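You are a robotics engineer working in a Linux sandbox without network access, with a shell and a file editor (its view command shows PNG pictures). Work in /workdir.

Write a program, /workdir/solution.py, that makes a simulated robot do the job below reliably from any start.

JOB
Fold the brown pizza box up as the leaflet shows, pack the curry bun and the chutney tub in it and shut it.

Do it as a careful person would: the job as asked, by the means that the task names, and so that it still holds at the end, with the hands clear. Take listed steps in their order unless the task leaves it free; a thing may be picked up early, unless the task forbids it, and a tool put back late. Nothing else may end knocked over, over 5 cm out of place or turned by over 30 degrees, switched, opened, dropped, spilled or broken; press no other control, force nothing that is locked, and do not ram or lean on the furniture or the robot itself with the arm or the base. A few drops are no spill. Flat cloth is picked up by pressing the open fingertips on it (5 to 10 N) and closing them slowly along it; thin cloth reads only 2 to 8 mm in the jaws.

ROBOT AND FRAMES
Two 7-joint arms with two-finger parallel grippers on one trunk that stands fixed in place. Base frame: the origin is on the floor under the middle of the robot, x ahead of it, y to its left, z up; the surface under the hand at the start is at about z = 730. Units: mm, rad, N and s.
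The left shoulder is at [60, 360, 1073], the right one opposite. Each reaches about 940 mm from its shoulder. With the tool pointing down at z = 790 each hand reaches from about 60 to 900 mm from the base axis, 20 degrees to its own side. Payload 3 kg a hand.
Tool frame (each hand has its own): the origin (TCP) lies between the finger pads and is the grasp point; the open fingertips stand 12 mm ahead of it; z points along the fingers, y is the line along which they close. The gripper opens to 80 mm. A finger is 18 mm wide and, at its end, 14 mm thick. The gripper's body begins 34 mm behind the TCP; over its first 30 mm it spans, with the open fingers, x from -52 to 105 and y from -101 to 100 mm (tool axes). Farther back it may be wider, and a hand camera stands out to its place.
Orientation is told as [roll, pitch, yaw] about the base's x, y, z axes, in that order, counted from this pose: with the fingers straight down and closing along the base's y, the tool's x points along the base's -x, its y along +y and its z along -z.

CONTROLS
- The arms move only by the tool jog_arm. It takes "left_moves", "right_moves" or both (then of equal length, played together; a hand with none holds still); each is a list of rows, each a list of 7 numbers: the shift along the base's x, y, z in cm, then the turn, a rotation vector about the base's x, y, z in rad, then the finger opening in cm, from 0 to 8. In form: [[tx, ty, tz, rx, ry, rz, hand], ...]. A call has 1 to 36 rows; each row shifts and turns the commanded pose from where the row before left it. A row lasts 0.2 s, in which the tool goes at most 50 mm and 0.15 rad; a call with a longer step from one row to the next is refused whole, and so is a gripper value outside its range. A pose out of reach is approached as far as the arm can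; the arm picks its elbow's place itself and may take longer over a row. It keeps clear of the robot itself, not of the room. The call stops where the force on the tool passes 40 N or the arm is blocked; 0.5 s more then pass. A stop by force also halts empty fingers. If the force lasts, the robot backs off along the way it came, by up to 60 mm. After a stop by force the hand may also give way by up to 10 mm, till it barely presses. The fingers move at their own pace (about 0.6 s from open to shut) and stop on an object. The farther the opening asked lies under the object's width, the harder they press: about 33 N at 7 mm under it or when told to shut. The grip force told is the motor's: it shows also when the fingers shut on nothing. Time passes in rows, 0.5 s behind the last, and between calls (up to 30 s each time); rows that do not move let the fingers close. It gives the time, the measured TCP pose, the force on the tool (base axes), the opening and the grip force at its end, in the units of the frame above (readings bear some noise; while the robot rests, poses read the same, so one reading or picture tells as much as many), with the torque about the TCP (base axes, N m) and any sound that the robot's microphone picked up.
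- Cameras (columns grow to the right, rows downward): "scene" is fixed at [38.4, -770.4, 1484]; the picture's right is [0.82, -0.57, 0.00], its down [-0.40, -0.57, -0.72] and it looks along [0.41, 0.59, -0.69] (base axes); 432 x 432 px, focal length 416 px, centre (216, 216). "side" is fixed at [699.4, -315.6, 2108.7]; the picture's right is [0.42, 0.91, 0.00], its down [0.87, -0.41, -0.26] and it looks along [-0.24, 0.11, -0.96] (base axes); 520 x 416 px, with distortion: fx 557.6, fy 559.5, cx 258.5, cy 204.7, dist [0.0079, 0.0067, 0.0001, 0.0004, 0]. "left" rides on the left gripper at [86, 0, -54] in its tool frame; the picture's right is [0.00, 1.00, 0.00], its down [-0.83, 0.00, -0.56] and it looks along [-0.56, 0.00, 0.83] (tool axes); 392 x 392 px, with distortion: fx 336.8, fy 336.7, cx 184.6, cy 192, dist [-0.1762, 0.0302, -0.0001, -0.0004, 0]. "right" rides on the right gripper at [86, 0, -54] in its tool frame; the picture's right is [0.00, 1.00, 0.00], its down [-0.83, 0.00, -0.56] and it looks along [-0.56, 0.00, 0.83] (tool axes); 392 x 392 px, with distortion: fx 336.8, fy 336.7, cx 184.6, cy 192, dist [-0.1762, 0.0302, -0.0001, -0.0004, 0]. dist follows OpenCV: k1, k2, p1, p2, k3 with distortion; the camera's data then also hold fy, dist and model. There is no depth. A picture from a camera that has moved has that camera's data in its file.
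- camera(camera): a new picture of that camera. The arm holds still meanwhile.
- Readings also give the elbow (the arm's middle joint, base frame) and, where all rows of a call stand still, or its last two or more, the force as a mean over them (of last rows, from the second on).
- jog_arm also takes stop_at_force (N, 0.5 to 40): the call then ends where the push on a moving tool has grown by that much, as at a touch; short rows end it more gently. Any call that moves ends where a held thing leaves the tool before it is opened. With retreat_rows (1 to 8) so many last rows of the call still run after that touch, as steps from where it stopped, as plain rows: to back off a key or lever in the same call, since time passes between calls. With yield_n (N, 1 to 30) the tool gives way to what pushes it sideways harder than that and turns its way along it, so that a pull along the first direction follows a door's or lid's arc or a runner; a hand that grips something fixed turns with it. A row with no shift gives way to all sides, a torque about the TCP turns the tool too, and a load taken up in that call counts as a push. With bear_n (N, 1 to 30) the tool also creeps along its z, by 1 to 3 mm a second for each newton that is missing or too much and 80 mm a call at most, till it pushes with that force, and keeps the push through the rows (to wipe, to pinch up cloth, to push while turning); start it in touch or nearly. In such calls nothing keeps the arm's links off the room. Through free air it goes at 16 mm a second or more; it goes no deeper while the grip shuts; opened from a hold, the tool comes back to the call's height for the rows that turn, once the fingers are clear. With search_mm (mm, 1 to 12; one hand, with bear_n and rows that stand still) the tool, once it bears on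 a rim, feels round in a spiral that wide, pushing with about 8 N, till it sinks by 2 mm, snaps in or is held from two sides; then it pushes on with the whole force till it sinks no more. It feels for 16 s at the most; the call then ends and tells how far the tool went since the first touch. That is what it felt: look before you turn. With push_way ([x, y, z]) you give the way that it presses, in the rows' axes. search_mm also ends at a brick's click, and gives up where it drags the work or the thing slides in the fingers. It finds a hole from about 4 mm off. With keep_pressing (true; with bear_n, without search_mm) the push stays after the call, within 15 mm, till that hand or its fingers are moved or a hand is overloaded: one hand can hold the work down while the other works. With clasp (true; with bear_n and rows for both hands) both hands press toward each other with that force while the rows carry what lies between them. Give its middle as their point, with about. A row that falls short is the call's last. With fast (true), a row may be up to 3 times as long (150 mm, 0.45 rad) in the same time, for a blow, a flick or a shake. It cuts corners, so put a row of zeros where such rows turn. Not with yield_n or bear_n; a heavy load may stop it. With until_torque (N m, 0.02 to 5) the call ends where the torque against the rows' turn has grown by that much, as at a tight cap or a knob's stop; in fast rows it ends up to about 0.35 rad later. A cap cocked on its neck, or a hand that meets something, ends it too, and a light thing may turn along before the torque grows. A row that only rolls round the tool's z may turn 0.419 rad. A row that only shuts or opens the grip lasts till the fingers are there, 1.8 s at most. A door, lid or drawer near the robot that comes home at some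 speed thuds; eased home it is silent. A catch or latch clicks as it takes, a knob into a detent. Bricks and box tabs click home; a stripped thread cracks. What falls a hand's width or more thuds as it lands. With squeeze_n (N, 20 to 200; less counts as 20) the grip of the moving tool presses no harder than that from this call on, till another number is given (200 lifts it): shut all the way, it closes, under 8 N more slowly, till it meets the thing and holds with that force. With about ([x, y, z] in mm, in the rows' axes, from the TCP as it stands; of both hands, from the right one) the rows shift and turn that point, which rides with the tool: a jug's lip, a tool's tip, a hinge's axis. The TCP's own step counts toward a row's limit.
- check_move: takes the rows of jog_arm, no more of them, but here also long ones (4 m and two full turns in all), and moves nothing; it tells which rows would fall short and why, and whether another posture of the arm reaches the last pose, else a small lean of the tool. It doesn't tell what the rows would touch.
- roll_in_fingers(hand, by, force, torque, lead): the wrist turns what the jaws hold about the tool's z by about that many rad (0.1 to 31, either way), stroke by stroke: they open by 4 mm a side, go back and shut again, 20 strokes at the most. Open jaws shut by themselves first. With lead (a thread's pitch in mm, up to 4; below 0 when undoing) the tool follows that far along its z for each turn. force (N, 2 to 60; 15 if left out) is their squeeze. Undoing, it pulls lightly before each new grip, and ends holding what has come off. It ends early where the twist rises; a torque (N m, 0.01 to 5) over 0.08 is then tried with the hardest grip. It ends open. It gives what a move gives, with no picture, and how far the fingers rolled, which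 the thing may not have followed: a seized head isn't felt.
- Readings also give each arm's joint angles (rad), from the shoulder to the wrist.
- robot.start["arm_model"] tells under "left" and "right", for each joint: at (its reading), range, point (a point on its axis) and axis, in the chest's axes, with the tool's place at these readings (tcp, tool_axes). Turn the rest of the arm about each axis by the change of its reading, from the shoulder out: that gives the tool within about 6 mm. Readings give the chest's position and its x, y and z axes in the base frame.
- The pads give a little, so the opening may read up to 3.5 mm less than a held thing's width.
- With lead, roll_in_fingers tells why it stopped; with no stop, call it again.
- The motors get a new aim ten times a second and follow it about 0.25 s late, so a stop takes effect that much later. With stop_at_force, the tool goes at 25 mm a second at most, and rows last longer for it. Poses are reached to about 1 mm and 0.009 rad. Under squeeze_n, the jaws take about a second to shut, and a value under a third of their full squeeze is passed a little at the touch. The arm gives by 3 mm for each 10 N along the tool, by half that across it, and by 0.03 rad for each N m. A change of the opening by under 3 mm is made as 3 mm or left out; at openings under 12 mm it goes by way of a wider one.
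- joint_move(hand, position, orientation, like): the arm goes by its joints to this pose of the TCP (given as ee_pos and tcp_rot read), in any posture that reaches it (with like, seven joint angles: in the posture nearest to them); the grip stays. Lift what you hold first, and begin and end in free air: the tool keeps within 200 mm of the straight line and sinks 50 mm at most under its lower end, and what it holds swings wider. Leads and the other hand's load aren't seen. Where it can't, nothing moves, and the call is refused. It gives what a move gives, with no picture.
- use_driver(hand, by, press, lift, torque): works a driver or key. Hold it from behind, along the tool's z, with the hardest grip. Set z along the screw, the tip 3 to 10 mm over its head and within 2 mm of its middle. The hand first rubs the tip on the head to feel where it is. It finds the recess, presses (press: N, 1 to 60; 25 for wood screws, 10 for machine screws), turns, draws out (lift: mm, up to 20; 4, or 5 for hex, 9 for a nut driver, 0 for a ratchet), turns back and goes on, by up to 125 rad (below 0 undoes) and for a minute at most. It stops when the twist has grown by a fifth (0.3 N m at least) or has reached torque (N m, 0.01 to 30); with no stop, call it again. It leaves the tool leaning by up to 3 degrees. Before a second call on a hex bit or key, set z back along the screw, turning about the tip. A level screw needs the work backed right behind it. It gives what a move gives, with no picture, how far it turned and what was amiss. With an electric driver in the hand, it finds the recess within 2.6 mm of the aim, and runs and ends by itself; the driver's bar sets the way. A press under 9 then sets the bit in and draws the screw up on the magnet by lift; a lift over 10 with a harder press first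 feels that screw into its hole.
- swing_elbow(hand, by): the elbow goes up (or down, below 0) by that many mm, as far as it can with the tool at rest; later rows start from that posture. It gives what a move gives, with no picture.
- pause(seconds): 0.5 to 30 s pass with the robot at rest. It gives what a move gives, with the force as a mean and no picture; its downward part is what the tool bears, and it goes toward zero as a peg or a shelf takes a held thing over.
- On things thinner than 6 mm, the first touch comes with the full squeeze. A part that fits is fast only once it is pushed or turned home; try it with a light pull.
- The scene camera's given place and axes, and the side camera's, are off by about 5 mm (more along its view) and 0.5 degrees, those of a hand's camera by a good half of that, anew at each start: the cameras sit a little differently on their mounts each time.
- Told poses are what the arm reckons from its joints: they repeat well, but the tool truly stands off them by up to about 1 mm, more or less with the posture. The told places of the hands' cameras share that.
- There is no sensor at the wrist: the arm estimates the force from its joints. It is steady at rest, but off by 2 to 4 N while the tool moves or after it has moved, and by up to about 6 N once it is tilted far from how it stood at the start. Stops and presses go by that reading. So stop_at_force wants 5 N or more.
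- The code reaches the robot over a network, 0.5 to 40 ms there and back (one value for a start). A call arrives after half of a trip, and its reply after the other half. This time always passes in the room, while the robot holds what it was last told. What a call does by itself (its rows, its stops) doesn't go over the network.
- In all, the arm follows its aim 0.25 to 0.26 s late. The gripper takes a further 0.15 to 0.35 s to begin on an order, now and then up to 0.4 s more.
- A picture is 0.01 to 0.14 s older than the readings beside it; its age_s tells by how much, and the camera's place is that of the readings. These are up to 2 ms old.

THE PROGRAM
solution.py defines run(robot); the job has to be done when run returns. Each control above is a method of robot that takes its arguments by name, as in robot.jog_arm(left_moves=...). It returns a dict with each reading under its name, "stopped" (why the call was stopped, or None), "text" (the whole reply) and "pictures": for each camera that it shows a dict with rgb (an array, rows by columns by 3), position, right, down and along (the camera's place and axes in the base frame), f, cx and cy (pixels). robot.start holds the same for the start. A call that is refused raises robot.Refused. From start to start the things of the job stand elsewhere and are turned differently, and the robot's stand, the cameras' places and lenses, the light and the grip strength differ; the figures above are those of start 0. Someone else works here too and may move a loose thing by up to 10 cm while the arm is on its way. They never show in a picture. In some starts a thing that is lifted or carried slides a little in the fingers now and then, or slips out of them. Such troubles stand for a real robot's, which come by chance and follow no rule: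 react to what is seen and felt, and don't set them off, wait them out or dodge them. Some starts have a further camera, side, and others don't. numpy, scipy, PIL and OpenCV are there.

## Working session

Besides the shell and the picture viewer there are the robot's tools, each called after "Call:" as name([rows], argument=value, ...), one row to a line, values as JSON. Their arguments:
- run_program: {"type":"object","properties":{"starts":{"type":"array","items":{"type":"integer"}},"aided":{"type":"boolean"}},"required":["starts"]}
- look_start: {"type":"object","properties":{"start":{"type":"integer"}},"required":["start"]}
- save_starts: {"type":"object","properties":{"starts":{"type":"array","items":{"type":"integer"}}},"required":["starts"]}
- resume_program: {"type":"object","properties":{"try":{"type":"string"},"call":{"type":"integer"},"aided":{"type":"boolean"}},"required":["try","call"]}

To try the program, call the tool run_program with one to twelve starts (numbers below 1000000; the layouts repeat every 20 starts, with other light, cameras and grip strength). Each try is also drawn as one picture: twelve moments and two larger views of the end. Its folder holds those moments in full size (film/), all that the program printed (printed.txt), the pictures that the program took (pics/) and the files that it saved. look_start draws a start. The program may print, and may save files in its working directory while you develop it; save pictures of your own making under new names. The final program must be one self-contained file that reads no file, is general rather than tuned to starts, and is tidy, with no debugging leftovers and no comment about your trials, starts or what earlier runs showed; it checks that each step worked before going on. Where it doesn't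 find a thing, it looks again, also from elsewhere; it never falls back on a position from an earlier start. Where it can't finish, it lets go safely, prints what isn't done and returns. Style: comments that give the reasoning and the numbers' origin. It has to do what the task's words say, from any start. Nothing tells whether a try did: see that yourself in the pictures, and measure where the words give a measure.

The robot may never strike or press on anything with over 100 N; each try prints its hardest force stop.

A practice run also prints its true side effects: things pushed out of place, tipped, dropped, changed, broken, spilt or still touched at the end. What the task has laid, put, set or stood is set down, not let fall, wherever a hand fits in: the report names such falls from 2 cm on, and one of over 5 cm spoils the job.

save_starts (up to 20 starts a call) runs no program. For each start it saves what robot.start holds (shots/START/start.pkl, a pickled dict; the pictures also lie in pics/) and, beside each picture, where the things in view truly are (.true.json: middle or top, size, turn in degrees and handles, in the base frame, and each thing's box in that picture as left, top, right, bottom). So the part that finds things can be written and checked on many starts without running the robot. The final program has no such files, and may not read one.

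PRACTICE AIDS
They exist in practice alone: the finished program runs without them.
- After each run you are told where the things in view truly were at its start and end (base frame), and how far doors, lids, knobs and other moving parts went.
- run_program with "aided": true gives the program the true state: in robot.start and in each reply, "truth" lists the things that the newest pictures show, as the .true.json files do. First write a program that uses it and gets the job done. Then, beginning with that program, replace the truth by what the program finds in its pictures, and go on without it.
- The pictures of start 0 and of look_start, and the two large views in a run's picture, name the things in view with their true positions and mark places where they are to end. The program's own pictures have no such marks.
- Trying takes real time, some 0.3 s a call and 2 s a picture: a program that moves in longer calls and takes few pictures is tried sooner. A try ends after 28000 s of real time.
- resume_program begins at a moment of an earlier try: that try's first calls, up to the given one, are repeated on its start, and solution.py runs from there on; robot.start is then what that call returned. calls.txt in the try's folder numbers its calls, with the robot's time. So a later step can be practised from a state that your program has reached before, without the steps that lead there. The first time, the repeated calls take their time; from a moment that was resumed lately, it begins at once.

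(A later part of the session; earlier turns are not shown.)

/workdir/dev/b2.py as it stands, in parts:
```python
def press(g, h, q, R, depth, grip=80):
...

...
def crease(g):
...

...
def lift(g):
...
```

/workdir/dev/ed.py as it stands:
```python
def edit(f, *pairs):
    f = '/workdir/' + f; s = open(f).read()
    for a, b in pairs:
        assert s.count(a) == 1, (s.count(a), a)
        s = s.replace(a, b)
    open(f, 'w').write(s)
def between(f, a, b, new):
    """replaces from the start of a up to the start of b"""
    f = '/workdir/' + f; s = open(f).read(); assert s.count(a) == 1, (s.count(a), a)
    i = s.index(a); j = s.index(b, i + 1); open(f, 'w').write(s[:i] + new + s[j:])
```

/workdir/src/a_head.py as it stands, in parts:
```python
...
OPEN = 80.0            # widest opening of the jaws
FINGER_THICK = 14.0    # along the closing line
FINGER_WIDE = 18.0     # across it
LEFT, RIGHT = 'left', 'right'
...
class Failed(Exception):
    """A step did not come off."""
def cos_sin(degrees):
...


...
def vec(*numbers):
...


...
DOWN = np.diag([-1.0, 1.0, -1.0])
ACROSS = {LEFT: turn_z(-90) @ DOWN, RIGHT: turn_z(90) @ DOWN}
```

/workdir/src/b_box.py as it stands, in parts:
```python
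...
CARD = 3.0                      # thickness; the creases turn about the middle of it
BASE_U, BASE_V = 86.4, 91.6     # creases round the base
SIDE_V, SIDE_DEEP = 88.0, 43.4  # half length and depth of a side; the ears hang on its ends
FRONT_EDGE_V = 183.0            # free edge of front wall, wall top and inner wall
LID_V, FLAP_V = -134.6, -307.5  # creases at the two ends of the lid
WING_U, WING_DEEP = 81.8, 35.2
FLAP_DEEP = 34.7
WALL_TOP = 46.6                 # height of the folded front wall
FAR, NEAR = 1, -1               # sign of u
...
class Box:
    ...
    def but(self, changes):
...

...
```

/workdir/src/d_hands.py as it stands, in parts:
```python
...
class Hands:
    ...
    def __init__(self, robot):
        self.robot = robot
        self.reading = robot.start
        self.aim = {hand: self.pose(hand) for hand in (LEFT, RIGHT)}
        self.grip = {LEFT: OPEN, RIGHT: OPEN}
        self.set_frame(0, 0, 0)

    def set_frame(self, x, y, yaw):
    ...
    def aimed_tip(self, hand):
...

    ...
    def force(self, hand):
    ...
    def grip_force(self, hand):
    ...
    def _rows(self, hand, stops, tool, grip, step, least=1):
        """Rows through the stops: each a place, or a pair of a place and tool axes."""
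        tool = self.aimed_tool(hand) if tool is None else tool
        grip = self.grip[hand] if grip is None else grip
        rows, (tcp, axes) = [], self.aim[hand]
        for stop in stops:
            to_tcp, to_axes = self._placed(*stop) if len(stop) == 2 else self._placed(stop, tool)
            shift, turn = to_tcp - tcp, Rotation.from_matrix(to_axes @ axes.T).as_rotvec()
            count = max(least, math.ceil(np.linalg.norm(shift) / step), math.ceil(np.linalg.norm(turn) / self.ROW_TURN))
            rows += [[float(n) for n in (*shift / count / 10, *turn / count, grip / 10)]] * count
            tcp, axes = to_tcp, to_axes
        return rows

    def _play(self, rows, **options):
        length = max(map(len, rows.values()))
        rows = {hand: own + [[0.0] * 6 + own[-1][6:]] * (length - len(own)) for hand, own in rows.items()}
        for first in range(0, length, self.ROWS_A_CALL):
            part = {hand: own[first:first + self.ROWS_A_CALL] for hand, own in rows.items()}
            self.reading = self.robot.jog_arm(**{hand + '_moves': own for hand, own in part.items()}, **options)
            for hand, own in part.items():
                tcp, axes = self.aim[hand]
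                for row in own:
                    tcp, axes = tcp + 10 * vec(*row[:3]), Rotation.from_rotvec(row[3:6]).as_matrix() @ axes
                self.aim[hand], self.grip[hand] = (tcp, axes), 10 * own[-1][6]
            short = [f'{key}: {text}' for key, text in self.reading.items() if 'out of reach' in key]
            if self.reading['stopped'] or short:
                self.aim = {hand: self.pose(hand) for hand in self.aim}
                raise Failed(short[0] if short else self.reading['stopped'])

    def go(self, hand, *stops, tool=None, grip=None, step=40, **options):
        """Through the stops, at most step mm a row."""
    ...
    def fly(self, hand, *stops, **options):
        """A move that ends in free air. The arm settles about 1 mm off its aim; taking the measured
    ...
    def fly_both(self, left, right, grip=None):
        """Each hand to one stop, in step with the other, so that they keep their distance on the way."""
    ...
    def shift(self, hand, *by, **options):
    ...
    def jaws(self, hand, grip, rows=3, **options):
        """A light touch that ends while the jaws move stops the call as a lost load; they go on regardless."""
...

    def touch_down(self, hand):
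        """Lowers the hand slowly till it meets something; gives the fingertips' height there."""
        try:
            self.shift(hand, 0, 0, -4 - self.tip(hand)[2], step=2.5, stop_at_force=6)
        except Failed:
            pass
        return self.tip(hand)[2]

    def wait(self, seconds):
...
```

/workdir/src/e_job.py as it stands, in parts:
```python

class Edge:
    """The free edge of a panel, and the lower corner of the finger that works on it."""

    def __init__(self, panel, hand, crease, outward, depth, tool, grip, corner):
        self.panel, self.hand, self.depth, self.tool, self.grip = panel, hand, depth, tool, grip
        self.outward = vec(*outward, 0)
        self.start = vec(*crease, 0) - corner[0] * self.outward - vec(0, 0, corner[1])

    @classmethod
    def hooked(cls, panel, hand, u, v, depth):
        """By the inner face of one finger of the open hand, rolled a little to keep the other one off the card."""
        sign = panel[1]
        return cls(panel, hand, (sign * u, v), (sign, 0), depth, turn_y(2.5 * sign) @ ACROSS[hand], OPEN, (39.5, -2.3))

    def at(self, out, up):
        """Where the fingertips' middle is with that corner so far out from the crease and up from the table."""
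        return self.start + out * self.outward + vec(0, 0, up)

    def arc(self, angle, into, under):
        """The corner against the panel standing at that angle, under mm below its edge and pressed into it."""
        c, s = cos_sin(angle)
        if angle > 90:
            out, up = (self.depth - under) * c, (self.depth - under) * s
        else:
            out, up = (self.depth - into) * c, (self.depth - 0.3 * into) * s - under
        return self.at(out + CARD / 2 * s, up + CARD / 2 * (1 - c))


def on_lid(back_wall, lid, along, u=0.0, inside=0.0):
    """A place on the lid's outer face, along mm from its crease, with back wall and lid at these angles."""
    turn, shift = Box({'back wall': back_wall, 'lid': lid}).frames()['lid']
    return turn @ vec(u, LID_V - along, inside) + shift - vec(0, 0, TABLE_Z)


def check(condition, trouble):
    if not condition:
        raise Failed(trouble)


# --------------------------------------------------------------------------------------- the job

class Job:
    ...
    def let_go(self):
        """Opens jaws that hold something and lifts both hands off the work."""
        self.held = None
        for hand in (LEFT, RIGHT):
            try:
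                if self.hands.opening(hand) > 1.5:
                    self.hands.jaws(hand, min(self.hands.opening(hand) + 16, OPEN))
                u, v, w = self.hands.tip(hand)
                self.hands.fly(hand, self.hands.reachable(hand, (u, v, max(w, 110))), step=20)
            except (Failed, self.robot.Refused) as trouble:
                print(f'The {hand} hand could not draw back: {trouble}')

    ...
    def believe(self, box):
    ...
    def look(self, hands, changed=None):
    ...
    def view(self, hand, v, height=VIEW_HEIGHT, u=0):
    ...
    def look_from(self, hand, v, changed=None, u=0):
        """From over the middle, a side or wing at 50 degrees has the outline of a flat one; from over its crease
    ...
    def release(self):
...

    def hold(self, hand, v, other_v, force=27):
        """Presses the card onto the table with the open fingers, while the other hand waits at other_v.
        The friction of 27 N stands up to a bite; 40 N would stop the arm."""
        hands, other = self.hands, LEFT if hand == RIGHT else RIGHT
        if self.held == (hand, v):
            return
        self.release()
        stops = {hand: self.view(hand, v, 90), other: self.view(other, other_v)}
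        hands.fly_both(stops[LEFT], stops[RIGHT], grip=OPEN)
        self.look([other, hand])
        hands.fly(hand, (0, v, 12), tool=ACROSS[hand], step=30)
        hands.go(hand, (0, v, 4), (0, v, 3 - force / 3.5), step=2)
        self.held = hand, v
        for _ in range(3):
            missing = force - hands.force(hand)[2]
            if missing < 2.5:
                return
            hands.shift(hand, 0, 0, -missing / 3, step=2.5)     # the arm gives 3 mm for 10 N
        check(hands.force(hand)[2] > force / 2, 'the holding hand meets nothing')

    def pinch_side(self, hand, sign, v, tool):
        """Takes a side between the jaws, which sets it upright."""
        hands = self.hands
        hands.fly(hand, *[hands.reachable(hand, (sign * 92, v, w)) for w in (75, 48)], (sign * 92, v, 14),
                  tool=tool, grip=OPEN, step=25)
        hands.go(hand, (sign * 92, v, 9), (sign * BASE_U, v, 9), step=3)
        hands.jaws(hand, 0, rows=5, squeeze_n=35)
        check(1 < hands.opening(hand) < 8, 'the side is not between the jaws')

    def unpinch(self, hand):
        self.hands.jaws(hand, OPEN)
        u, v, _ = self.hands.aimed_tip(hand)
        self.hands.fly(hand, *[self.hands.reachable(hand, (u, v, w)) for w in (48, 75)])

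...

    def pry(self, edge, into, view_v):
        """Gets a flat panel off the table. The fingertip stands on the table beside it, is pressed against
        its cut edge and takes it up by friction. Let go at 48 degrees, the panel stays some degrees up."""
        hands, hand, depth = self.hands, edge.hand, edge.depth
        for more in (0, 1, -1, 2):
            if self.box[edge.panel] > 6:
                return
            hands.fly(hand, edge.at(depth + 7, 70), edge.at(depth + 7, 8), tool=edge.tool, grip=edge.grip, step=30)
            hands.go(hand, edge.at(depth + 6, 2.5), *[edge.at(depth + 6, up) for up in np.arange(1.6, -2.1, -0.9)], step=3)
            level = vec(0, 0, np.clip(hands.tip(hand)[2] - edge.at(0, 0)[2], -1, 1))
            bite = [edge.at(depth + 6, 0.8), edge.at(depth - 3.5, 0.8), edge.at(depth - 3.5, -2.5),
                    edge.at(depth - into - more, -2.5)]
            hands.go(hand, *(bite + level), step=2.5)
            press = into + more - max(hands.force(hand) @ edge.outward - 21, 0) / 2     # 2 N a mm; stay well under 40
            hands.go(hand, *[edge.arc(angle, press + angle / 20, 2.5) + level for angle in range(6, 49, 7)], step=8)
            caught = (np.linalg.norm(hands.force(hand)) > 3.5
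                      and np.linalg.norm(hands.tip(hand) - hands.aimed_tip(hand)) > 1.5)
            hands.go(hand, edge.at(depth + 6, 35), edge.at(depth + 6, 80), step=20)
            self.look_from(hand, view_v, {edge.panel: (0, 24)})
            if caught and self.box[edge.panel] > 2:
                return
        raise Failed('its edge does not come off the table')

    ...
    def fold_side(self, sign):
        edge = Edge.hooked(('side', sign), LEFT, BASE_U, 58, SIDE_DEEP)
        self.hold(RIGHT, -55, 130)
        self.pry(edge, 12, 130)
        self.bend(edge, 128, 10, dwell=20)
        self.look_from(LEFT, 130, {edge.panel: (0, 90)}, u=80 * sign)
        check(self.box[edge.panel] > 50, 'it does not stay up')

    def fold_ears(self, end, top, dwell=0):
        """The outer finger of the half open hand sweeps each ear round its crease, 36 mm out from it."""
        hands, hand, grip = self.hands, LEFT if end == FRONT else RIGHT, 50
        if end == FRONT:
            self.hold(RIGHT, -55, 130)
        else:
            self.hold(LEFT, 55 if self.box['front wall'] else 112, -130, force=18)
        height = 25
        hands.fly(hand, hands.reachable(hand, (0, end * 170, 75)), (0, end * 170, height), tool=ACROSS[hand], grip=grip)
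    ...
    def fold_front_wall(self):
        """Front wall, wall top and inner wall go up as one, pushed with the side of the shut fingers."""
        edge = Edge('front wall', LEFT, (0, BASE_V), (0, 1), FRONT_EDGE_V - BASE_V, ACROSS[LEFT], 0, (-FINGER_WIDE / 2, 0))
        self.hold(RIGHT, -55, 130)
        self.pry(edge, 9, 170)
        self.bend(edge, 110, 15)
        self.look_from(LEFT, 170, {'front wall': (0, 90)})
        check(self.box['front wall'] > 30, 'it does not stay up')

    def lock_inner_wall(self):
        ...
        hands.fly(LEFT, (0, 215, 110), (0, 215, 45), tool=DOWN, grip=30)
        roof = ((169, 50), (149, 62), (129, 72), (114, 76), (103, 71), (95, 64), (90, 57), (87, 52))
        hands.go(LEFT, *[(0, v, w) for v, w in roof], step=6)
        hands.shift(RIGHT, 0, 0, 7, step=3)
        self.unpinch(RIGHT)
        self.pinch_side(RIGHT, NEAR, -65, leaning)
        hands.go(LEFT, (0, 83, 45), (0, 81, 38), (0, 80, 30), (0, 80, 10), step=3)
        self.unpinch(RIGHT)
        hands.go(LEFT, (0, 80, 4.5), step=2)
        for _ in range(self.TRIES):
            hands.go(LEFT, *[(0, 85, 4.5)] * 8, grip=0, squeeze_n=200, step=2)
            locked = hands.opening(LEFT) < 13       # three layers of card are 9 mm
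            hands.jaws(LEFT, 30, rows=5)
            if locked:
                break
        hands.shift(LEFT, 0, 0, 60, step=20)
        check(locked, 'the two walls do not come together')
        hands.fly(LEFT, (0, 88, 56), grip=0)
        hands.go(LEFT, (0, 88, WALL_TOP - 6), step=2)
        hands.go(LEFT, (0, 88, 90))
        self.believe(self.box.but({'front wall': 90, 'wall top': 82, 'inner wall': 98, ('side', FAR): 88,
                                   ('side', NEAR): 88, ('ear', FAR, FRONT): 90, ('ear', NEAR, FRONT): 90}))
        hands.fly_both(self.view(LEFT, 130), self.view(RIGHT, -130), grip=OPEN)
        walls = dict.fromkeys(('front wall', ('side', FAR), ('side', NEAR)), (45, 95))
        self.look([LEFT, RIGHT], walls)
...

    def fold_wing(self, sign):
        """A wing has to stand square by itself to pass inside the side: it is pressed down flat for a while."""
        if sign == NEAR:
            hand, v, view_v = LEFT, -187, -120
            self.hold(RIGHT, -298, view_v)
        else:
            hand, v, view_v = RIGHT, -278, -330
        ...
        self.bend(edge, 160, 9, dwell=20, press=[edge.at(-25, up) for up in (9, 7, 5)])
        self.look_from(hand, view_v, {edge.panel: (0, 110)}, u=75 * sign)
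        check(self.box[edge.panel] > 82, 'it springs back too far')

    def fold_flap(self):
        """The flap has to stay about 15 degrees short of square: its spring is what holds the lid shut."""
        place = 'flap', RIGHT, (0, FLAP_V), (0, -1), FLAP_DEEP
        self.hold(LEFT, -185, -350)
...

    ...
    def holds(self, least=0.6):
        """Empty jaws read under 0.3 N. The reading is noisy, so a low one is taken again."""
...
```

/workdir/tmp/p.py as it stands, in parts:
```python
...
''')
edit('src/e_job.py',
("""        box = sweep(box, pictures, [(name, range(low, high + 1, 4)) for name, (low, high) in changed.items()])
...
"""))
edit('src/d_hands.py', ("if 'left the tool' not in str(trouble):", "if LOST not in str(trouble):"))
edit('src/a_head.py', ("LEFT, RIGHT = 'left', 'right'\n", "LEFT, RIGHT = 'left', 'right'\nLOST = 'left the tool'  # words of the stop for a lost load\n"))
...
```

```bash
cd /workdir; ./lg 063 '.' 175 | cut -c1-175 | tail -48; grep -h "heard" runs/0*/log.txt | sed 's/.*| heard/heard/' | sort | uniq -c | sort -rn | head
```

```text
[143] pinch_side R(86.2 -65.6 10.0) F(0 -0 2) g2.7/29.1N Ls=90 Lfe=85 Rfe=55 fw=36 box<450 -135 731 1/0>
[144] logged R(86.4 -65.6 9.9) F(-4 -3 19) g2.7/28.7N
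[145] logged L(0.3 213.7 44.4) F(-0 1 -1) R(86.7 -65.4 9.9) F(-3 -2 20) g2.7/29.4N
[146] logged L(1.4 86.4 55.4) F(-1 5 7) R(86.8 -65.4 9.9) F(-2 -2 18) g2.7/29.1N Rs=73 Lfe=90 Rfe=119 fw=91 wt=60 iw=12
[147] logged R(86.7 -65.4 9.9) F(1 -1 2) g2.7/29.3N
[148] unpinch R(86.4 -65.3 9.1) F(0 0 1)
[149] unpinch R(86.1 -65.7 75.1) F(0 -1 1) wt=63
[150] pinch_side R(-92.0 -65.4 13.9) F(0 -2 2)
[151] pinch_side R(-87.0 -64.6 8.9) F(-1 -1 2)
[152] pinch_side R(-86.9 -64.6 9.3) F(-0 -1 2) g2.7/29.7N Rs=90 Rfe=90 wt=67 iw=10 box<450 -137 731 1/0>
[153] logged L(1.4 77.5 11.9) F(-0 -2 4) g30.6/1.9N wt=98 iw=58
[154] unpinch R(-86.4 -64.5 9.2) F(0 0 2) iw=53 box<449 -129 731 1/0>
[155] unpinch R(-86.9 -64.9 74.8) F(-2 -1 -0)
  TAB pre [89.5, 96.1, 53.0] v 62.03 w 6.11 tip [ 0.9 80.  10.5] F [-1.   0.1  1.4] g 30.3 2.4 
[156] logged L(1.1 80.3 5.8) F(-1 1 4) g30.6/3.1N
  TAB low [89.4, 96.3, 52.7] v 61.97 w 6.18 tip [ 1.1 80.3  5.8] F [-1.3  1.2  3.7] g 30.6 3.1 
[157] logged L(0.8 85.0 5.0) F(-0 1 -0) g9.2/28.7N wt=72 iw=108 box<449 -134 732 1/0>
  TAB shut [89.9, 71.9, 108.4] v 85.28 w 2.46 tip [ 0.8 85.   5. ] F [-0.4  0.6 -0.2] g 9.2 28.7 
[158] logged L(0.8 85.0 5.0) F(-0 1 -0) g9.2/18.1N
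  TAB sq20 [89.9, 71.8, 108.3] v 85.12 w 2.47 tip [ 0.8 85.   5. ] F [-0.4  0.8 -0.3] g 9.2 18.1 
[159] logged L(0.9 84.9 5.0) F(-1 2 4) g9.2/17.8N
  TAB down 3 [89.9, 71.8, 108.3] v 85.12 w 2.47 tip [ 0.9 84.9  5. ] F [-1.3  1.9  4.5] g 9.2 17.8 
[160] logged L(1.0 84.7 5.0) F(-3 4 10) g9.2/17.9N
  TAB down 0.5 [89.9, 71.9, 108.3] v 85.20 w 2.46 tip [ 1.  84.7  5. ] F [-2.5  3.7  9.5] g 9.2 17.9 
[161] logged L(1.2 84.2 4.9) F(-4 6 16) g9.2/17.2N
  TAB down -2 [89.9, 72.7, 107.5] v 85.17 w 2.36 tip [ 1.2 84.2  4.9] F [-4.2  5.9 16.2] g 9.2 17.2 
[162] logged L(1.4 84.0 4.4) F(-3 5 20) g9.2/17.9N wt=76 iw=104
  TAB down -4.5 [89.9, 76.4, 104.0] v 85.20 w 1.93 tip [ 1.4 84.   4.4] F [-3.   5.3 19.6] g 9.2 17.9 
[163] logged L(1.1 84.1 4.4) F(-0 0 0) g9.2/18.0N
  TAB back [89.6, 77.6, 102.9] v 85.25 w 1.83 tip [ 1.1 84.1  4.4] F [-0.1  0.3  0.2] g 9.2 18.0 
[164] logged L(1.8 84.8 4.3) F(0 -0 -1) iw=101
  TAB open 12.5 [89.5, 77.5, 101.4] v 84.02 w 1.87 tip [ 1.8 84.8  4.3] F [ 0.3 -0.1 -0.7] g 12.2 0.0 
[165] logged L(1.9 84.8 4.4) F(0 -0 -1)
  TAB open 20 [89.5, 77.5, 101.4] v 84.02 w 1.87 tip [ 1.9 84.8  4.4] F [ 0.3 -0.2 -0.7] g 20.1 0.1 
[166] logged L(1.1 85.1 64.6) F(1 1 -3)
  TAB up [89.5, 77.5, 101.4] v 84.02 w 1.87 tip [ 1.1 85.1 64.6] F [ 1.1  0.9 -2.9] g 20.1 0.0 
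[167] logged L(1.0 88.1 56.6) F(0 0 -2)
[168] logged L(0.3 87.7 47.3) F(-2 1 3)
  TAB press 46 [89.5, 78.5, 100.4] v 83.99 w 1.75 tip [ 0.3 87.7 47.3] F [-2.5  1.3  3.1] g 0.0 2.1 
[169] logged L(0.4 87.6 46.9) F(-2 2 10) wt=81 iw=98 | heard: click, click
  TAB press 43 [89.4, 80.9, 98.0] v 83.94 w 1.48 tip [ 0.4 87.6 46.9] F [-2.4  1.6  9.9] g 0.0 2.6 CLICK
[170] logged L(0.3 87.2 46.8) F(-3 2 15)
  TAB press 40 [90.0, 80.9, 98.0] v 83.94 w 1.40 tip [ 0.3 87.2 46.8] F [-3.4  2.4 14.7] g 0.0 2.4 
[171] logged L(0.5 86.4 46.5) F(-6 4 22)
  TAB press 37 [90.6, 82.7, 96.3] v 83.99 w 1.10 tip [ 0.5 86.4 46.5] F [-6.1  3.7 21.9] g 0.0 2.4 
[172] logged L(-0.3 88.0 89.2) F(-1 1 -2) wt=83 iw=96
  TAB end [89.3, 83.2, 95.8] v 83.97 w 1.22 tip [-0.3 88.  89.2] F [-1.1  0.6 -2.3] g 0.0 2.4 
real time 150 s
      3 heard: click, click
```

```bash
cd /workdir; cp -r src tmp/src_bak1; python3 - <<'EOF'
import sys; sys.path.insert(0,'dev')
from ed import *
# ---- hands
edit('src/d_hands.py',
 ("        self.grip = {LEFT: OPEN, RIGHT: OPEN}\n", "        self.grip = {LEFT: OPEN, RIGHT: OPEN}\n        self.clicks = 0\n"),
 ("""        rows, (tcp, axes) = [], self.aim[hand]
        for stop in stops:
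""", """        rows, (tcp, axes) = [], self.aim[hand]
        for stop, opening in zip(stops, np.broadcast_to(grip, len(stops))):
"""),
 ("*turn / count, grip / 10)]] * count", "*turn / count, opening / 10)]] * count"),
 ('"""Rows through the stops: each a place, or a pair of a place and tool axes."""',
  '"""Rows through the stops: each a place, or a pair of a place and tool axes. grip may be one for each."""'),
 ("            for hand, own in part.items():\n", "            self.clicks += self.reading['text'].count('click')\n            for hand, own in part.items():\n"),
 ("    def touch_down(self, hand):", '''    def press(self, hand, force):
        """From a light touch, bears down till the hand pushes with that force. Gives the force reached."""
        for _ in range(4):
            missing = force - self.force(hand)[2]
            if missing > 2:
                self.shift(hand, 0, 0, -missing / 3.3, step=2)      # the arm gives 3 mm or more for 10 N
        return self.force(hand)[2]

    def touch_down(self, hand):"""),'''[:-5]))
# ---- edge
between('src/e_job.py', 'class Edge:', 'def on_lid', '''class Edge:
    """The free edge of a panel, and the hand that works on it with its jaws closing across the crease."""

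    def __init__(self, panel, hand, crease, outward, depth):
        self.panel, self.hand, self.depth = panel, hand, depth
        self.crease, self.outward = vec(*crease, 0), vec(*outward, 0)
        self.upright = ACROSS[hand] if outward[0] else DOWN

    def at(self, out, up):
        """The place so far out from the crease and up from the table."""
        return self.crease + out * self.outward + vec(0, 0, up)

    def rolled(self, degrees):
        """Tool axes with the outer finger raised."""
        return cv2.Rodrigues(np.cross(self.outward, (0, 0, 1)) * math.radians(degrees))[0] @ self.upright

    def hook(self, out, up):
        """The open hand with the inner corner of its outer finger there, rolled to keep the other off the card."""
        return self.at(out - 39.5, up + 2.3), self.rolled(-2.5)

    def paddle(self, out, up):
        """The shut hand, turned by a quarter, with the corner of its fingers' sides there."""
        return self.at(out + FINGER_WIDE / 2, up), ACROSS[self.hand]

    def arc(self, angle, into, under):
        """Out and up for a finger against the panel at that angle, under mm below its edge and pressed into it."""
        c, s = cos_sin(angle)
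        if angle > 90:
            out, up = (self.depth - under) * c, (self.depth - under) * s
        else:
            out, up = (self.depth - into) * c, (self.depth - 0.3 * into) * s - under
        return out + CARD / 2 * s, up + CARD / 2 * (1 - c)

    def span(self, angle, opening, down):
        """The hand with its outer finger on the edge at that angle and the inner one on the card, aimed down mm lower."""
        out, up = self.depth * vec(*cos_sin(angle))
        roll = math.degrees(math.asin((up - CARD) / (opening + FINGER_THICK)))
        c, s = cos_sin(roll)
        return self.at(out - c * opening / 2, up - s * opening / 2 - down), self.rolled(roll + min(angle / 4, 2))


''')
between('src/e_job.py', '    def hold(self, hand, v', '    def pinch_side', '''    def stand_by(self, hand, v, other_v):
        """Brings one hand over the place where it will hold, the other over its work, and looks at the box."""
        other = LEFT if hand == RIGHT else RIGHT
        self.release()
        stops = {hand: self.view(hand, v, 90), other: self.view(other, other_v)}
        self.hands.fly_both(stops[LEFT], stops[RIGHT], grip=OPEN)
        self.look([other, hand])

    def hold(self, hand, v, other_v, force=24):
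        """Presses the card onto the table with the open fingers, while the other hand waits at other_v."""
        if self.held != (hand, v):
            self.stand_by(hand, v, other_v)
            self.hands.fly(hand, (0, v, 12), tool=ACROSS[hand], step=30)
            self.hands.go(hand, (0, v, 4), (0, v, 1), step=2)
            self.held = hand, v
            check(self.hands.press(hand, force) > force / 2, 'the holding hand meets nothing')

''')
between('src/e_job.py', '    def pry(self, edge', '    def fold_ears', '''    def set_beside(self, edge, push):
        """Stands the outer finger on the table beside a flat panel and slides it push mm against the cut edge.
        Gives how much higher than reckoned the table is there."""
        hands, hand, depth = self.hands, edge.hand, edge.depth
        hands.fly(hand, edge.hook(depth + 7, 70), edge.hook(depth + 7, 8), grip=OPEN, step=30)
        hands.go(hand, *[edge.hook(depth + 6, up) for up in (2.5, *np.arange(1.6, -2.1, -0.9))], step=3)
        level = np.clip(hands.tip(hand)[2] - edge.hook(0, 0)[0][2], -1, 1)
        hands.go(hand, edge.hook(depth + 6, level + 0.7), edge.hook(depth - push, level + 0.7), step=2.5)
        return level

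    def pinch_up(self, edge):
        """The inner finger presses on the card while the jaws keep closing: its friction presses the outer one
        against the edge, and as the hand rolls, that takes the edge up to 30 degrees. Tells whether it held on."""
        hands, hand = self.hands, edge.hand
        self.set_beside(edge, 1)
        hands.go(hand, edge.span(0, OPEN, 2), step=2)
        hands.press(hand, 19)
        down = edge.span(0, OPEN, 0)[0][2] - hands.aimed_tip(hand)[2]
        angles = (0, 0, 0, *np.linspace(0, 30, 8)[1:])
        grips = 75 - 3.1 * np.arange(len(angles))       # the jaws ignore steps under 3 mm, and lag by about 7
        hands.go(hand, *[edge.span(angle, min(grip + 7, OPEN), down + angle / 24) for angle, grip in zip(angles, grips)],
                 grip=grips, squeeze_n=200)
        held = hands.grip_force(hand) > 1.5
        tip, tool = edge.span(20, grips[-1] + 4, down)
        hands.go(hand, (tip, tool), (tip + (0, 0, down), tool), (tip + (0, 0, down + 2) + 7 * edge.outward, tool), step=2.5)
        hands.go(hand, edge.hook(edge.depth + 20, 70), step=20)
        return held

    def drag_up(self, edge):
        """For an edge too far from its crease for the jaws: with the card held down, the finger is pressed against
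        it by the arm and takes it up by friction."""
        hands, hand = self.hands, edge.hand
        level = self.set_beside(edge, 3.5)
        hands.go(hand, edge.hook(edge.depth - 3.5, level - 1.5), edge.hook(edge.depth - 8, level - 1.5),
                 edge.hook(edge.depth - 8, 10), step=2.5)
        hands.go(hand, *[edge.hook(*edge.arc(angle, 8, 0)) for angle in range(12, 43, 6)], step=6)
        held = hands.force(hand) @ edge.outward > 3
        hands.go(hand, edge.hook(edge.depth + 6, 45), edge.hook(edge.depth + 6, 80), step=20)
        return held

    def pry(self, edge, lift, view_v):
        """Gets a flat panel off the table. A crease keeps about 0.56 of what it is bent past 10 degrees, so even
        a lift that slips leaves the edge a little up for the next one."""
        if self.box[edge.panel] > 15:
            return
        for _ in range(6):
            held = lift(edge)
            self.look_from(edge.hand, view_v, {edge.panel: (0, 24)})
            if self.box[edge.panel] > (4 if held else 12):
                return
        raise Failed('its edge does not come off the table')

    def bend(self, edge, finger, top, under, dwell=0, press=()):
        """Slides the finger under a pried panel and carries it over to the angle top. The longer the crease is
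        kept there, the less it springs back."""
        hands, hand, depth = self.hands, edge.hand, edge.depth
        rest = max(self.box[edge.panel], 0)
        out = depth * cos_sin(rest)[0]
        hands.fly(hand, finger(out + 8, depth + 30), finger(out + 8, 8), grip=OPEN * (finger == edge.hook), step=30)
        way = [edge.arc(angle, 5, under) for angle in (*range(20, top, 10), top) if angle > rest]
        hands.go(hand, *[finger(*place) for place in ((out + 5, 2), (out - 3, 2), *way, *press)], step=6)
        if dwell:
            hands.wait(dwell)
        back = [edge.arc(angle, 5, under) for angle in range(top - 10, 60, -15)]
        clear = (0.8 * depth + 5, 0.75 * depth), (0.8 * depth + 5, depth + 40)
        hands.go(hand, *[finger(*place) for place in (*back, *clear)], step=20)

    def fold_side(self, sign):
        edge = Edge(('side', sign), LEFT, (sign * BASE_U, 58), (sign, 0), SIDE_DEEP)
        self.stand_by(RIGHT, -70, 130)
        self.pry(edge, self.pinch_up, 130)
        self.hold(RIGHT, -58, 130)
        self.bend(edge, edge.hook, 128, 10, dwell=20)
        self.look_from(LEFT, 130, {edge.panel: (0, 90)}, u=80 * sign)
        check(self.box[edge.panel] > 50, 'it does not stay up')

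''')
edit('src/e_job.py',
 ("            self.hold(RIGHT, -55, 130)\n        else:", "            self.hold(RIGHT, -62, 130)\n        else:"),
 ("""        edge = Edge('front wall', LEFT, (0, BASE_V), (0, 1), FRONT_EDGE_V - BASE_V, ACROSS[LEFT], 0, (-FINGER_WIDE / 2, 0))
        self.hold(RIGHT, -55, 130)
        self.pry(edge, 9, 170)
        self.bend(edge, 110, 15)
""", """        edge = Edge('front wall', LEFT, (0, BASE_V), (0, 1), FRONT_EDGE_V - BASE_V)
        self.hold(RIGHT, -62, 130)
        self.pry(edge, self.drag_up, 170)
        self.bend(edge, edge.paddle, 110, 15)
"""))
between('src/e_job.py', "        hands.go(LEFT, (0, 80, 4.5), step=2)", "        self.believe(self.box.but({'front wall': 90", '''        hands.go(LEFT, (0, 80, 5.5), step=2)
        self.seat_tabs()
''')
edit('src/e_job.py', ("    def fold_wing(self, sign):", '''    def seat_tabs(self):
        """With the jaws round the two walls: squeezes them together, which brings the tabs over their slots,
        and draws the inner one down till they catch. A push on the wall's top then clicks them home."""
        hands, clicks = self.hands, self.hands.clicks
        for _ in range(self.TRIES + 1):
            hands.go(LEFT, *[(0, 85, 5.5)] * 8, grip=0, squeeze_n=200, step=2)
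            check(hands.opening(LEFT) < 13, 'the two walls do not come together')      # three layers are 9 mm
            hands.jaws(LEFT, 0, squeeze_n=20)       # so that the layers can slide on each other
            hands.press(LEFT, 21)
            hands.go(LEFT, (0, 85, 5), step=3)
            hands.jaws(LEFT, 20, rows=5)
            if not self.holds():        # a wall that springs back pushes the jaws open
                break
        else:
            raise Failed('the tabs do not catch')
        hands.shift(LEFT, 0, 0, 60, step=20)
        for u in (0, -45, 45):
            hands.fly(LEFT, (u, 88, 56), grip=0)
            hands.go(LEFT, (u, 88, WALL_TOP - 1), step=2)
            firm = hands.press(LEFT, 22) > 15 and abs(hands.tip(LEFT)[2] - WALL_TOP) < 3
            hands.go(LEFT, (u, 88, 65), step=10)
            check(firm, 'the wall has sprung open')
            if hands.clicks >= clicks + 2:
                return

    def fold_wing(self, sign):'''))
between('src/e_job.py', "        if sign == NEAR:\n            hand, v, view_v", "        self.look_from(hand, view_v, {edge.panel: (0, 110)}", '''        hand, v, view_v, holder, held_v = (LEFT, -187, -120, RIGHT, -298) if sign == NEAR else (RIGHT, -278, -330, LEFT, -165)
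        edge = Edge(('wing', sign), hand, (sign * WING_U, v), (sign, 0), WING_DEEP)
        self.stand_by(holder, held_v + 15 * sign, view_v)
        self.pry(edge, self.pinch_up, view_v)
        self.hold(holder, held_v, view_v)
        self.bend(edge, edge.hook, 160, 9, dwell=20, press=[(-25, up) for up in (9, 7, 5)])
''')
between('src/e_job.py', "        place = 'flap', RIGHT", "        self.release()\n        self.hands.fly_both(self.view(LEFT, 55)", '''        edge = Edge('flap', RIGHT, (0, FLAP_V), (0, -1), FLAP_DEEP)
        self.stand_by(LEFT, -100, -350)
        self.pry(edge, self.pinch_up, -350)
        self.hold(LEFT, -185, -350)
        self.bend(edge, edge.paddle, 145, 8)
''')
edit('src/e_job.py', ("self.hands.jaws(hand, min(self.hands.opening(hand) + 16, OPEN))", "self.hands.jaws(hand, OPEN)"))
EOF
sed -n '/def press/,/def touch_down/p' src/d_hands.py; grep -n "WALL_TOP\|clicks" src/e_job.py | head -20; ./lg 062_start10 '.' 210 | head -50
```

```text
    def press(self, hand, force):
        """From a light touch, bears down till the hand pushes with that force. Gives the force reached."""
        for _ in range(4):
            missing = force - self.force(hand)[2]
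            if missing > 2:
                self.shift(hand, 0, 0, -missing / 3.3, step=2)      # the arm gives 3 mm or more for 10 N
        return self.force(hand)[2]

    def touch_down(self, hand):
434:        and draws the inner one down till they catch. A push on the wall's top then clicks them home."""
435:        hands, clicks = self.hands, self.hands.clicks
450:            hands.go(LEFT, (u, 88, WALL_TOP - 1), step=2)
451:            firm = hands.press(LEFT, 22) > 15 and abs(hands.tip(LEFT)[2] - WALL_TOP) < 3
454:            if hands.clicks >= clicks + 2:
601:        height = WALL_TOP + 6 + over_foot
== find the blank t=0 elbows [array([ 130.,  324., 1390.]), array([  46., -358., 1399.])]
[1] fly_both L(429.1 300.3 319.6) F(0 -3 2) R(429.6 -90.1 319.3) F(0 0 -2) box<353 -227 731 3/0> bun<443 68 757 -122/0> tub<349 126 756 -122/0> board<409 89 736 -122/0> leaf<675 -271 863 -92/0>
[4] fly_both L(430.1 59.3 320.9) F(3 -2 2) R(429.7 -370.6 320.2) F(-2 -1 -0)
[7] take_posture R(470.2 -479.5 199.8) F(-0 -2 -3)
[8] take_posture L(470.0 60.4 200.1) F(-0 -2 1)
[9] fly_both L(-0.6 110.3 170.1) F(0 1 1) R(19.9 -131.3 170.6) F(1 -2 -2)
[12] fly_both L(0.7 149.8 100.2) F(0 -1 2) R(0.8 -241.0 98.8) F(-0 -2 -1)
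    fit 0.96 err(-0.8 -1.6 0.4)
    spots [ 400. -240.] [ 400. -140.] edge 230.0 {'curry bun': array([443.6,  62.2,  10.9, 147.8]), 'chutney tub': array([344.2, 130.2,  13.5, 102.1])} [array([-2.9,  3.3,  3.5,  0.1, -0.2, -0.2]), array([ 2.7,
== fold the near side up t=16 elbows [array([ 263.,  282., 1316.]), array([  37., -528., 1352.])]
[15] fly_both L(-0.0 129.6 170.2) F(1 -1 -0) R(1.9 -53.6 90.0) F(0 -0 -1)
    fit 0.90 0.2s err(-1.3 -1.7 0.4)
[18] hold R(0.2 -55.3 12.4) F(-1 -0 -2)
[19] hold R(0.2 -55.0 3.1) F(-6 -2 24)
[20] hold R(0.3 -55.0 3.0) F(-6 -2 28)
[21] pry L(-6.5 125.1 163.7) F(-1 -1 1) R(0.3 -55.0 3.0) F(-6 -2 27) SHORT row 1 (row 1: the arm would meet the other arm; short by 15.0 mm and 0.0 rad)
!! fold the near side up Failed('left hand out of reach, approached as far as the arm can: row 1 (row 1: the arm would meet the other arm; short by 15.0 mm and 0.0 rad)')
[22] let_go L(-6.3 125.2 163.7) F(-1 -1 1) R(0.3 -55.0 3.0) F(-6 -2 28)
[23] let_go L(-6.3 125.2 163.7) F(-1 -1 1) R(0.3 -55.0 3.0) F(-6 -2 28)
[24] let_go R(0.3 -55.0 3.0) F(-6 -2 27)
[25] let_go R(5.0 -53.6 100.8) F(0 -1 -2)
[26] go_home R(370.4 -280.0 230.1) F(-0 -1 -2)
[27] take_posture R(470.2 -480.0 200.2) F(-0 1 -2)
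[28] go_home L(339.4 -103.9 229.2) F(1 -0 1)
[29] take_posture L(470.0 59.9 200.3) F(-1 -2 1)
[30] fly_both L(0.1 150.3 239.4) F(-0 -0 1) R(0.4 -229.8 239.6) F(-1 -2 -4)
    fit 0.92 0.2s err(-0.7 -1.1 0.3)
[33] fly_both L(-0.5 129.0 170.3) F(1 -2 2) R(0.9 -55.3 91.0) F(-1 -1 -1)
    fit 0.74 0.2s err(-0.8 -2.7 0.3)
[36] hold R(1.1 -53.8 11.5) F(1 0 -2)
[37] hold R(-1.3 -55.4 3.0) F(-2 -6 24)
[38] hold R(-1.3 -55.4 3.0) F(-3 -5 28)
[39] pry L(-97.1 58.9 10.0) F(1 -1 2) R(-1.3 -55.3 3.0) F(-2 -5 28)
[40] pry L(-96.2 58.5 1.2) F(2 -1 3) R(-1.3 -55.3 3.0) F(-2 -5 28)
[41] pry L(-86.0 58.0 1.3) F(-15 6 8) R(0.5 -56.0 3.0) F(2 -6 27) box<355 -227 731 3/0>
[42] pry L(-74.5 58.9 28.3) F(-10 4 2) R(1.7 -56.3 3.0) F(6 -4 26) Rs=40 box<357 -228 731 2/0>
[43] pry L(-96.2 58.5 82.0) F(0 -2 1) R(1.6 -56.3 3.0) F(5 -5 26) Rs=14
[44] look_from L(-0.2 129.9 170.2) F(1 -2 2) R(1.5 -56.1 3.0) F(4 -5 27)
    fit 0.87 0.2s err(-0.5 -2.0 0.4) Rs 13/14
[46] bend L(-97.1 58.3 10.4) F(-1 -0 1) R(-1.9 -56.6 3.0) F(5 -4 26)
[47] bend L(-33.8 57.3 33.8) F(-14 3 9) R(-1.9 -56.5 2.9) F(5 -4 26) Rs=114
[48] wait L(-33.2 57.4 33.7) F(-12 2 9) R(-1.6 -56.6 3.0) F(6 -4 26)
[49] bend L(-85.7 57.8 85.6) F(0 -0 3) R(-1.7 -56.6 3.0) F(5 -4 26) Rs=67
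[50] look_from L(-79.0 130.1 169.8) F(1 1 1) R(-1.8 -56.5 3.0) F(4 -5 26)
    fit 0.97 0.2s err(1.7 -0.2 0.5) Rs 63/67
== move the blank to free room t=92 elbows [array([ 197.,  288., 1360.]), array([ 243., -479., 1316.])]
[52] release R(-2.4 -56.0 49.1) F(-1 -1 -2) SHORT row 2 (row 2: the arm would meet the robot's body; short by 21.0 mm and 0.0 rad)
!! move the blank to free room Failed("right hand out of reach, approached as far as the arm can: row 2 (row 2: the arm would meet the robot's body; short by 21.0 mm and 0.0 rad)")
[53] let_go L(-81.7 127.7 169.5) F(0 1 1)
[54] let_go L(-81.7 127.7 169.5) F(0 1 1)
```

```bash
cd /workdir; ls; wc -l src/*; cat mk
```

```text
dev
lg
mk
pics
pv
runs
shots
solution.py
src
start0
tmp
   51 src/a_head.py
  111 src/b_box.py
  253 src/c_sight.py
   58 src/c_things.py
  148 src/d_hands.py
  653 src/e_job.py
 1274 total
#!/usr/bin/env python3
"""mk final | mk [trust=1] [until=word] [tries=n] [run=057_start4 after=word] [extra=file]"""
import sys, glob, pickle, base64, os
os.chdir('/workdir')
src = ''.join(open(f).read() for f in sorted(glob.glob('src/*.py')))
if sys.argv[1:] != ['final']:
    o = dict(a.split('=') for a in sys.argv[1:])
    src += open('dev/wrap.py').read() + f"TRUST = {o.get('trust', 0)}; UNTIL = {o.get('until', '').replace('_', ' ')!r}; TRIES = {o.get('tries', 0)}\n"
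    if 'run' in o:
        d = glob.glob(f"runs/{o['run']}*")[0]; f, = glob.glob(f"{d}/state_*{o['after']}*.pkl"); b = open(f, 'rb').read()
        print('resume', d[5:], 'call', pickle.loads(b)['n'])
        src += f'STATE = _pickle.loads(_b64.b64decode({base64.b64encode(b)!r}))\n'
    else: src += 'STATE = None\n'
    src += open('dev/devjob.py').read()
    if 'extra' in o: src += open(o['extra']).read()
open('solution.py', 'w').write(src); compile(src, 'solution.py', 'exec')
```

```bash
cd /workdir; cat src/a_head.py src/b_box.py
```

```text
import math

import cv2
import numpy as np
from scipy.optimize import least_squares
from scipy.spatial.transform import Rotation

TABLE_Z = 730.0        # told by the task
TIP_AHEAD = 12.0       # the fingertips stand this far ahead of the TCP
OPEN = 80.0            # widest opening of the jaws
FINGER_THICK = 14.0    # along the closing line
FINGER_WIDE = 18.0     # across it
LEFT, RIGHT = 'left', 'right'
LOST = 'left the tool'  # words of the stop for a lost load


class Failed(Exception):
    """A step did not come off."""


def cos_sin(degrees):
    return math.cos(math.radians(degrees)), math.sin(math.radians(degrees))


def turn_x(degrees):
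    c, s = cos_sin(degrees)
    return np.array([[1, 0, 0], [0, c, -s], [0, s, c]])


def turn_y(degrees):
    c, s = cos_sin(degrees)
    return np.array([[c, 0, s], [0, 1, 0], [-s, 0, c]])


def turn_z(degrees):
    c, s = cos_sin(degrees)
    return np.array([[c, -s, 0], [s, c, 0], [0, 0, 1]])


def vec(*numbers):
    return np.array(numbers, float)


def unit(vectors):
    return vectors / np.linalg.norm(vectors, axis=-1, keepdims=True)


# Tool axes with the fingers straight down. Turned by a quarter, with its camera toward its own
# shoulder's side, a hand takes only 52 mm of room toward the other one, and its jaws close along u.
DOWN = np.diag([-1.0, 1.0, -1.0])
ACROSS = {LEFT: turn_z(-90) @ DOWN, RIGHT: turn_z(90) @ DOWN}


# --------------------------------------------------------------------------------------- the box
# Box frame: the origin is on the table under the middle of the base, v points to the front wall,
# u to the side that is farther from the robot, w up. Sizes are measured on the flat blank.

CARD = 3.0                      # thickness; the creases turn about the middle of it
BASE_U, BASE_V = 86.4, 91.6     # creases round the base
SIDE_V, SIDE_DEEP = 88.0, 43.4  # half length and depth of a side; the ears hang on its ends
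FRONT_EDGE_V = 183.0            # free edge of front wall, wall top and inner wall
LID_V, FLAP_V = -134.6, -307.5  # creases at the two ends of the lid
WING_U, WING_DEEP = 81.8, 35.2
FLAP_DEEP = 34.7
WALL_TOP = 46.6                 # height of the folded front wall
FAR, NEAR = 1, -1               # sign of u
FRONT, BACK = 1, -1             # sign of v


class Panel:
    """A flat convex piece of the blank. Its first two corners lie on the crease to its parent."""

    def __init__(self, parent, corners):
        self.parent = parent
        corners = np.array(corners, float)
        edges = np.roll(corners, -1, axis=0) - corners
        normals = unit(edges) @ [[0, -1], [1, 0]]
        normals *= np.sign((corners[0] - corners.mean(axis=0)) @ normals[0])
        self.corners, self.normals, self.limits = corners, normals, (corners * normals).sum(axis=1)
        self.pivot = vec(*corners[0], CARD / 2)
        self.axis = np.cross([*-normals[0], 0], [0, 0, 1])
        spots = [(corner + edge * part, normal)
                 for corner, edge, normal, length in zip(corners, edges, normals, np.linalg.norm(edges, axis=1))
                 for part in np.arange(2.5, length - 2, 3) / length]
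        self.rim, self.outward = (np.array(column) for column in zip(*spots))


def _panels():
    def strip(u0, v0, u1, v1):
        return [(-u0, v0), (u0, v0), (u1, v1), (-u1, v1)]

    panels = {'base': Panel(None, strip(BASE_U, -BASE_V, BASE_U, BASE_V)),
              'front wall': Panel('base', strip(87.8, BASE_V, 87.8, 134.7)),
              'wall top': Panel('front wall', strip(85.5, 134.7, 85.5, 141.6)),
              'inner wall': Panel('wall top', strip(84.3, 141.6, 81.4, FRONT_EDGE_V)),
              'back wall': Panel('base', strip(87.8, -BASE_V, 87.8, LID_V)),
              'lid': Panel('back wall', strip(82.4, LID_V, 82.4, FLAP_V)),
              'flap': Panel('lid', strip(77.2, FLAP_V, 65.2, FLAP_V - FLAP_DEEP))}
    side, wing = BASE_U + SIDE_DEEP, WING_U + WING_DEEP
    for sign in (FAR, NEAR):
        def mirrored(*corners):
            return [(sign * u, v) for u, v in corners]

        panels['side', sign] = Panel('base', mirrored(
            (BASE_U, -SIDE_V), (BASE_U, SIDE_V), (side, SIDE_V), (side, -SIDE_V)))
        panels['tab', sign] = Panel('inner wall', mirrored(
            (32, FRONT_EDGE_V), (64, FRONT_EDGE_V), (63, 185.9), (33, 185.9)))
        panels['wing', sign] = Panel('lid', mirrored(
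            (WING_U, -301.6), (WING_U, -139.8), (94.5, -144.9), (105, -156), (wing, -178), (wing, -287.2)))
        for end, tip in ((FRONT, 144.7), (BACK, 138.6)):
            panels['ear', sign, end] = Panel(('side', sign), mirrored(
                (89.3, end * SIDE_V), (127.8, end * SIDE_V), (127.8, end * (tip - 20)), (117.8, end * tip),
                (89.3, end * tip)))
    return panels


PANELS = _panels()


class Box:
    """Where the box lies ('x', 'y', 'yaw') and how far each panel is folded up, in degrees."""

    PLACE = ('x', 'y', 'yaw')

    def __init__(self, values=()):
        self.values = {**dict.fromkeys((*self.PLACE, *PANELS), 0.0), **dict(values)}

    def __getitem__(self, name):
        return self.values[name]

    def but(self, changes):
        return Box({**self.values, **dict(changes)})

    @property
    def place(self):
        return vec(*(self[name] for name in self.PLACE))

    def frames(self):
        """For each panel the turn and shift that take it from the flat blank to the base frame."""
        frames = {'base': (turn_z(self['yaw']), vec(self['x'], self['y'], TABLE_Z))}
        for name, panel in PANELS.items():
            if panel.parent:
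                turn, shift = frames[panel.parent]
                fold = cv2.Rodrigues(panel.axis * math.radians(self[name]))[0]
                frames[name] = turn @ fold, shift + turn @ (panel.pivot - fold @ panel.pivot)
        return frames

    def faces(self, eye):
        """For each panel: its frame, the eye in that frame and the height of the face seen from there."""
        for name, (turn, shift) in self.frames().items():
            own_eye = turn.T @ (eye - shift)
            yield name, turn, shift, own_eye, CARD * (own_eye[2] > CARD / 2)

    def covers(self, eye, rays):
        """Which of the rays meet a face of the card."""
        hit = np.zeros(len(rays), bool)
        for name, turn, _, own_eye, height in self.faces(eye):
            own_rays = rays @ turn
            reach = (height - own_eye[2]) / (own_rays[:, 2] + 1e-12)
            spots = own_eye[:2] + reach[:, None] * own_rays[:, :2]
            hit |= (reach > 0) & (spots @ PANELS[name].normals.T <= PANELS[name].limits).all(axis=1)
        return hit
```

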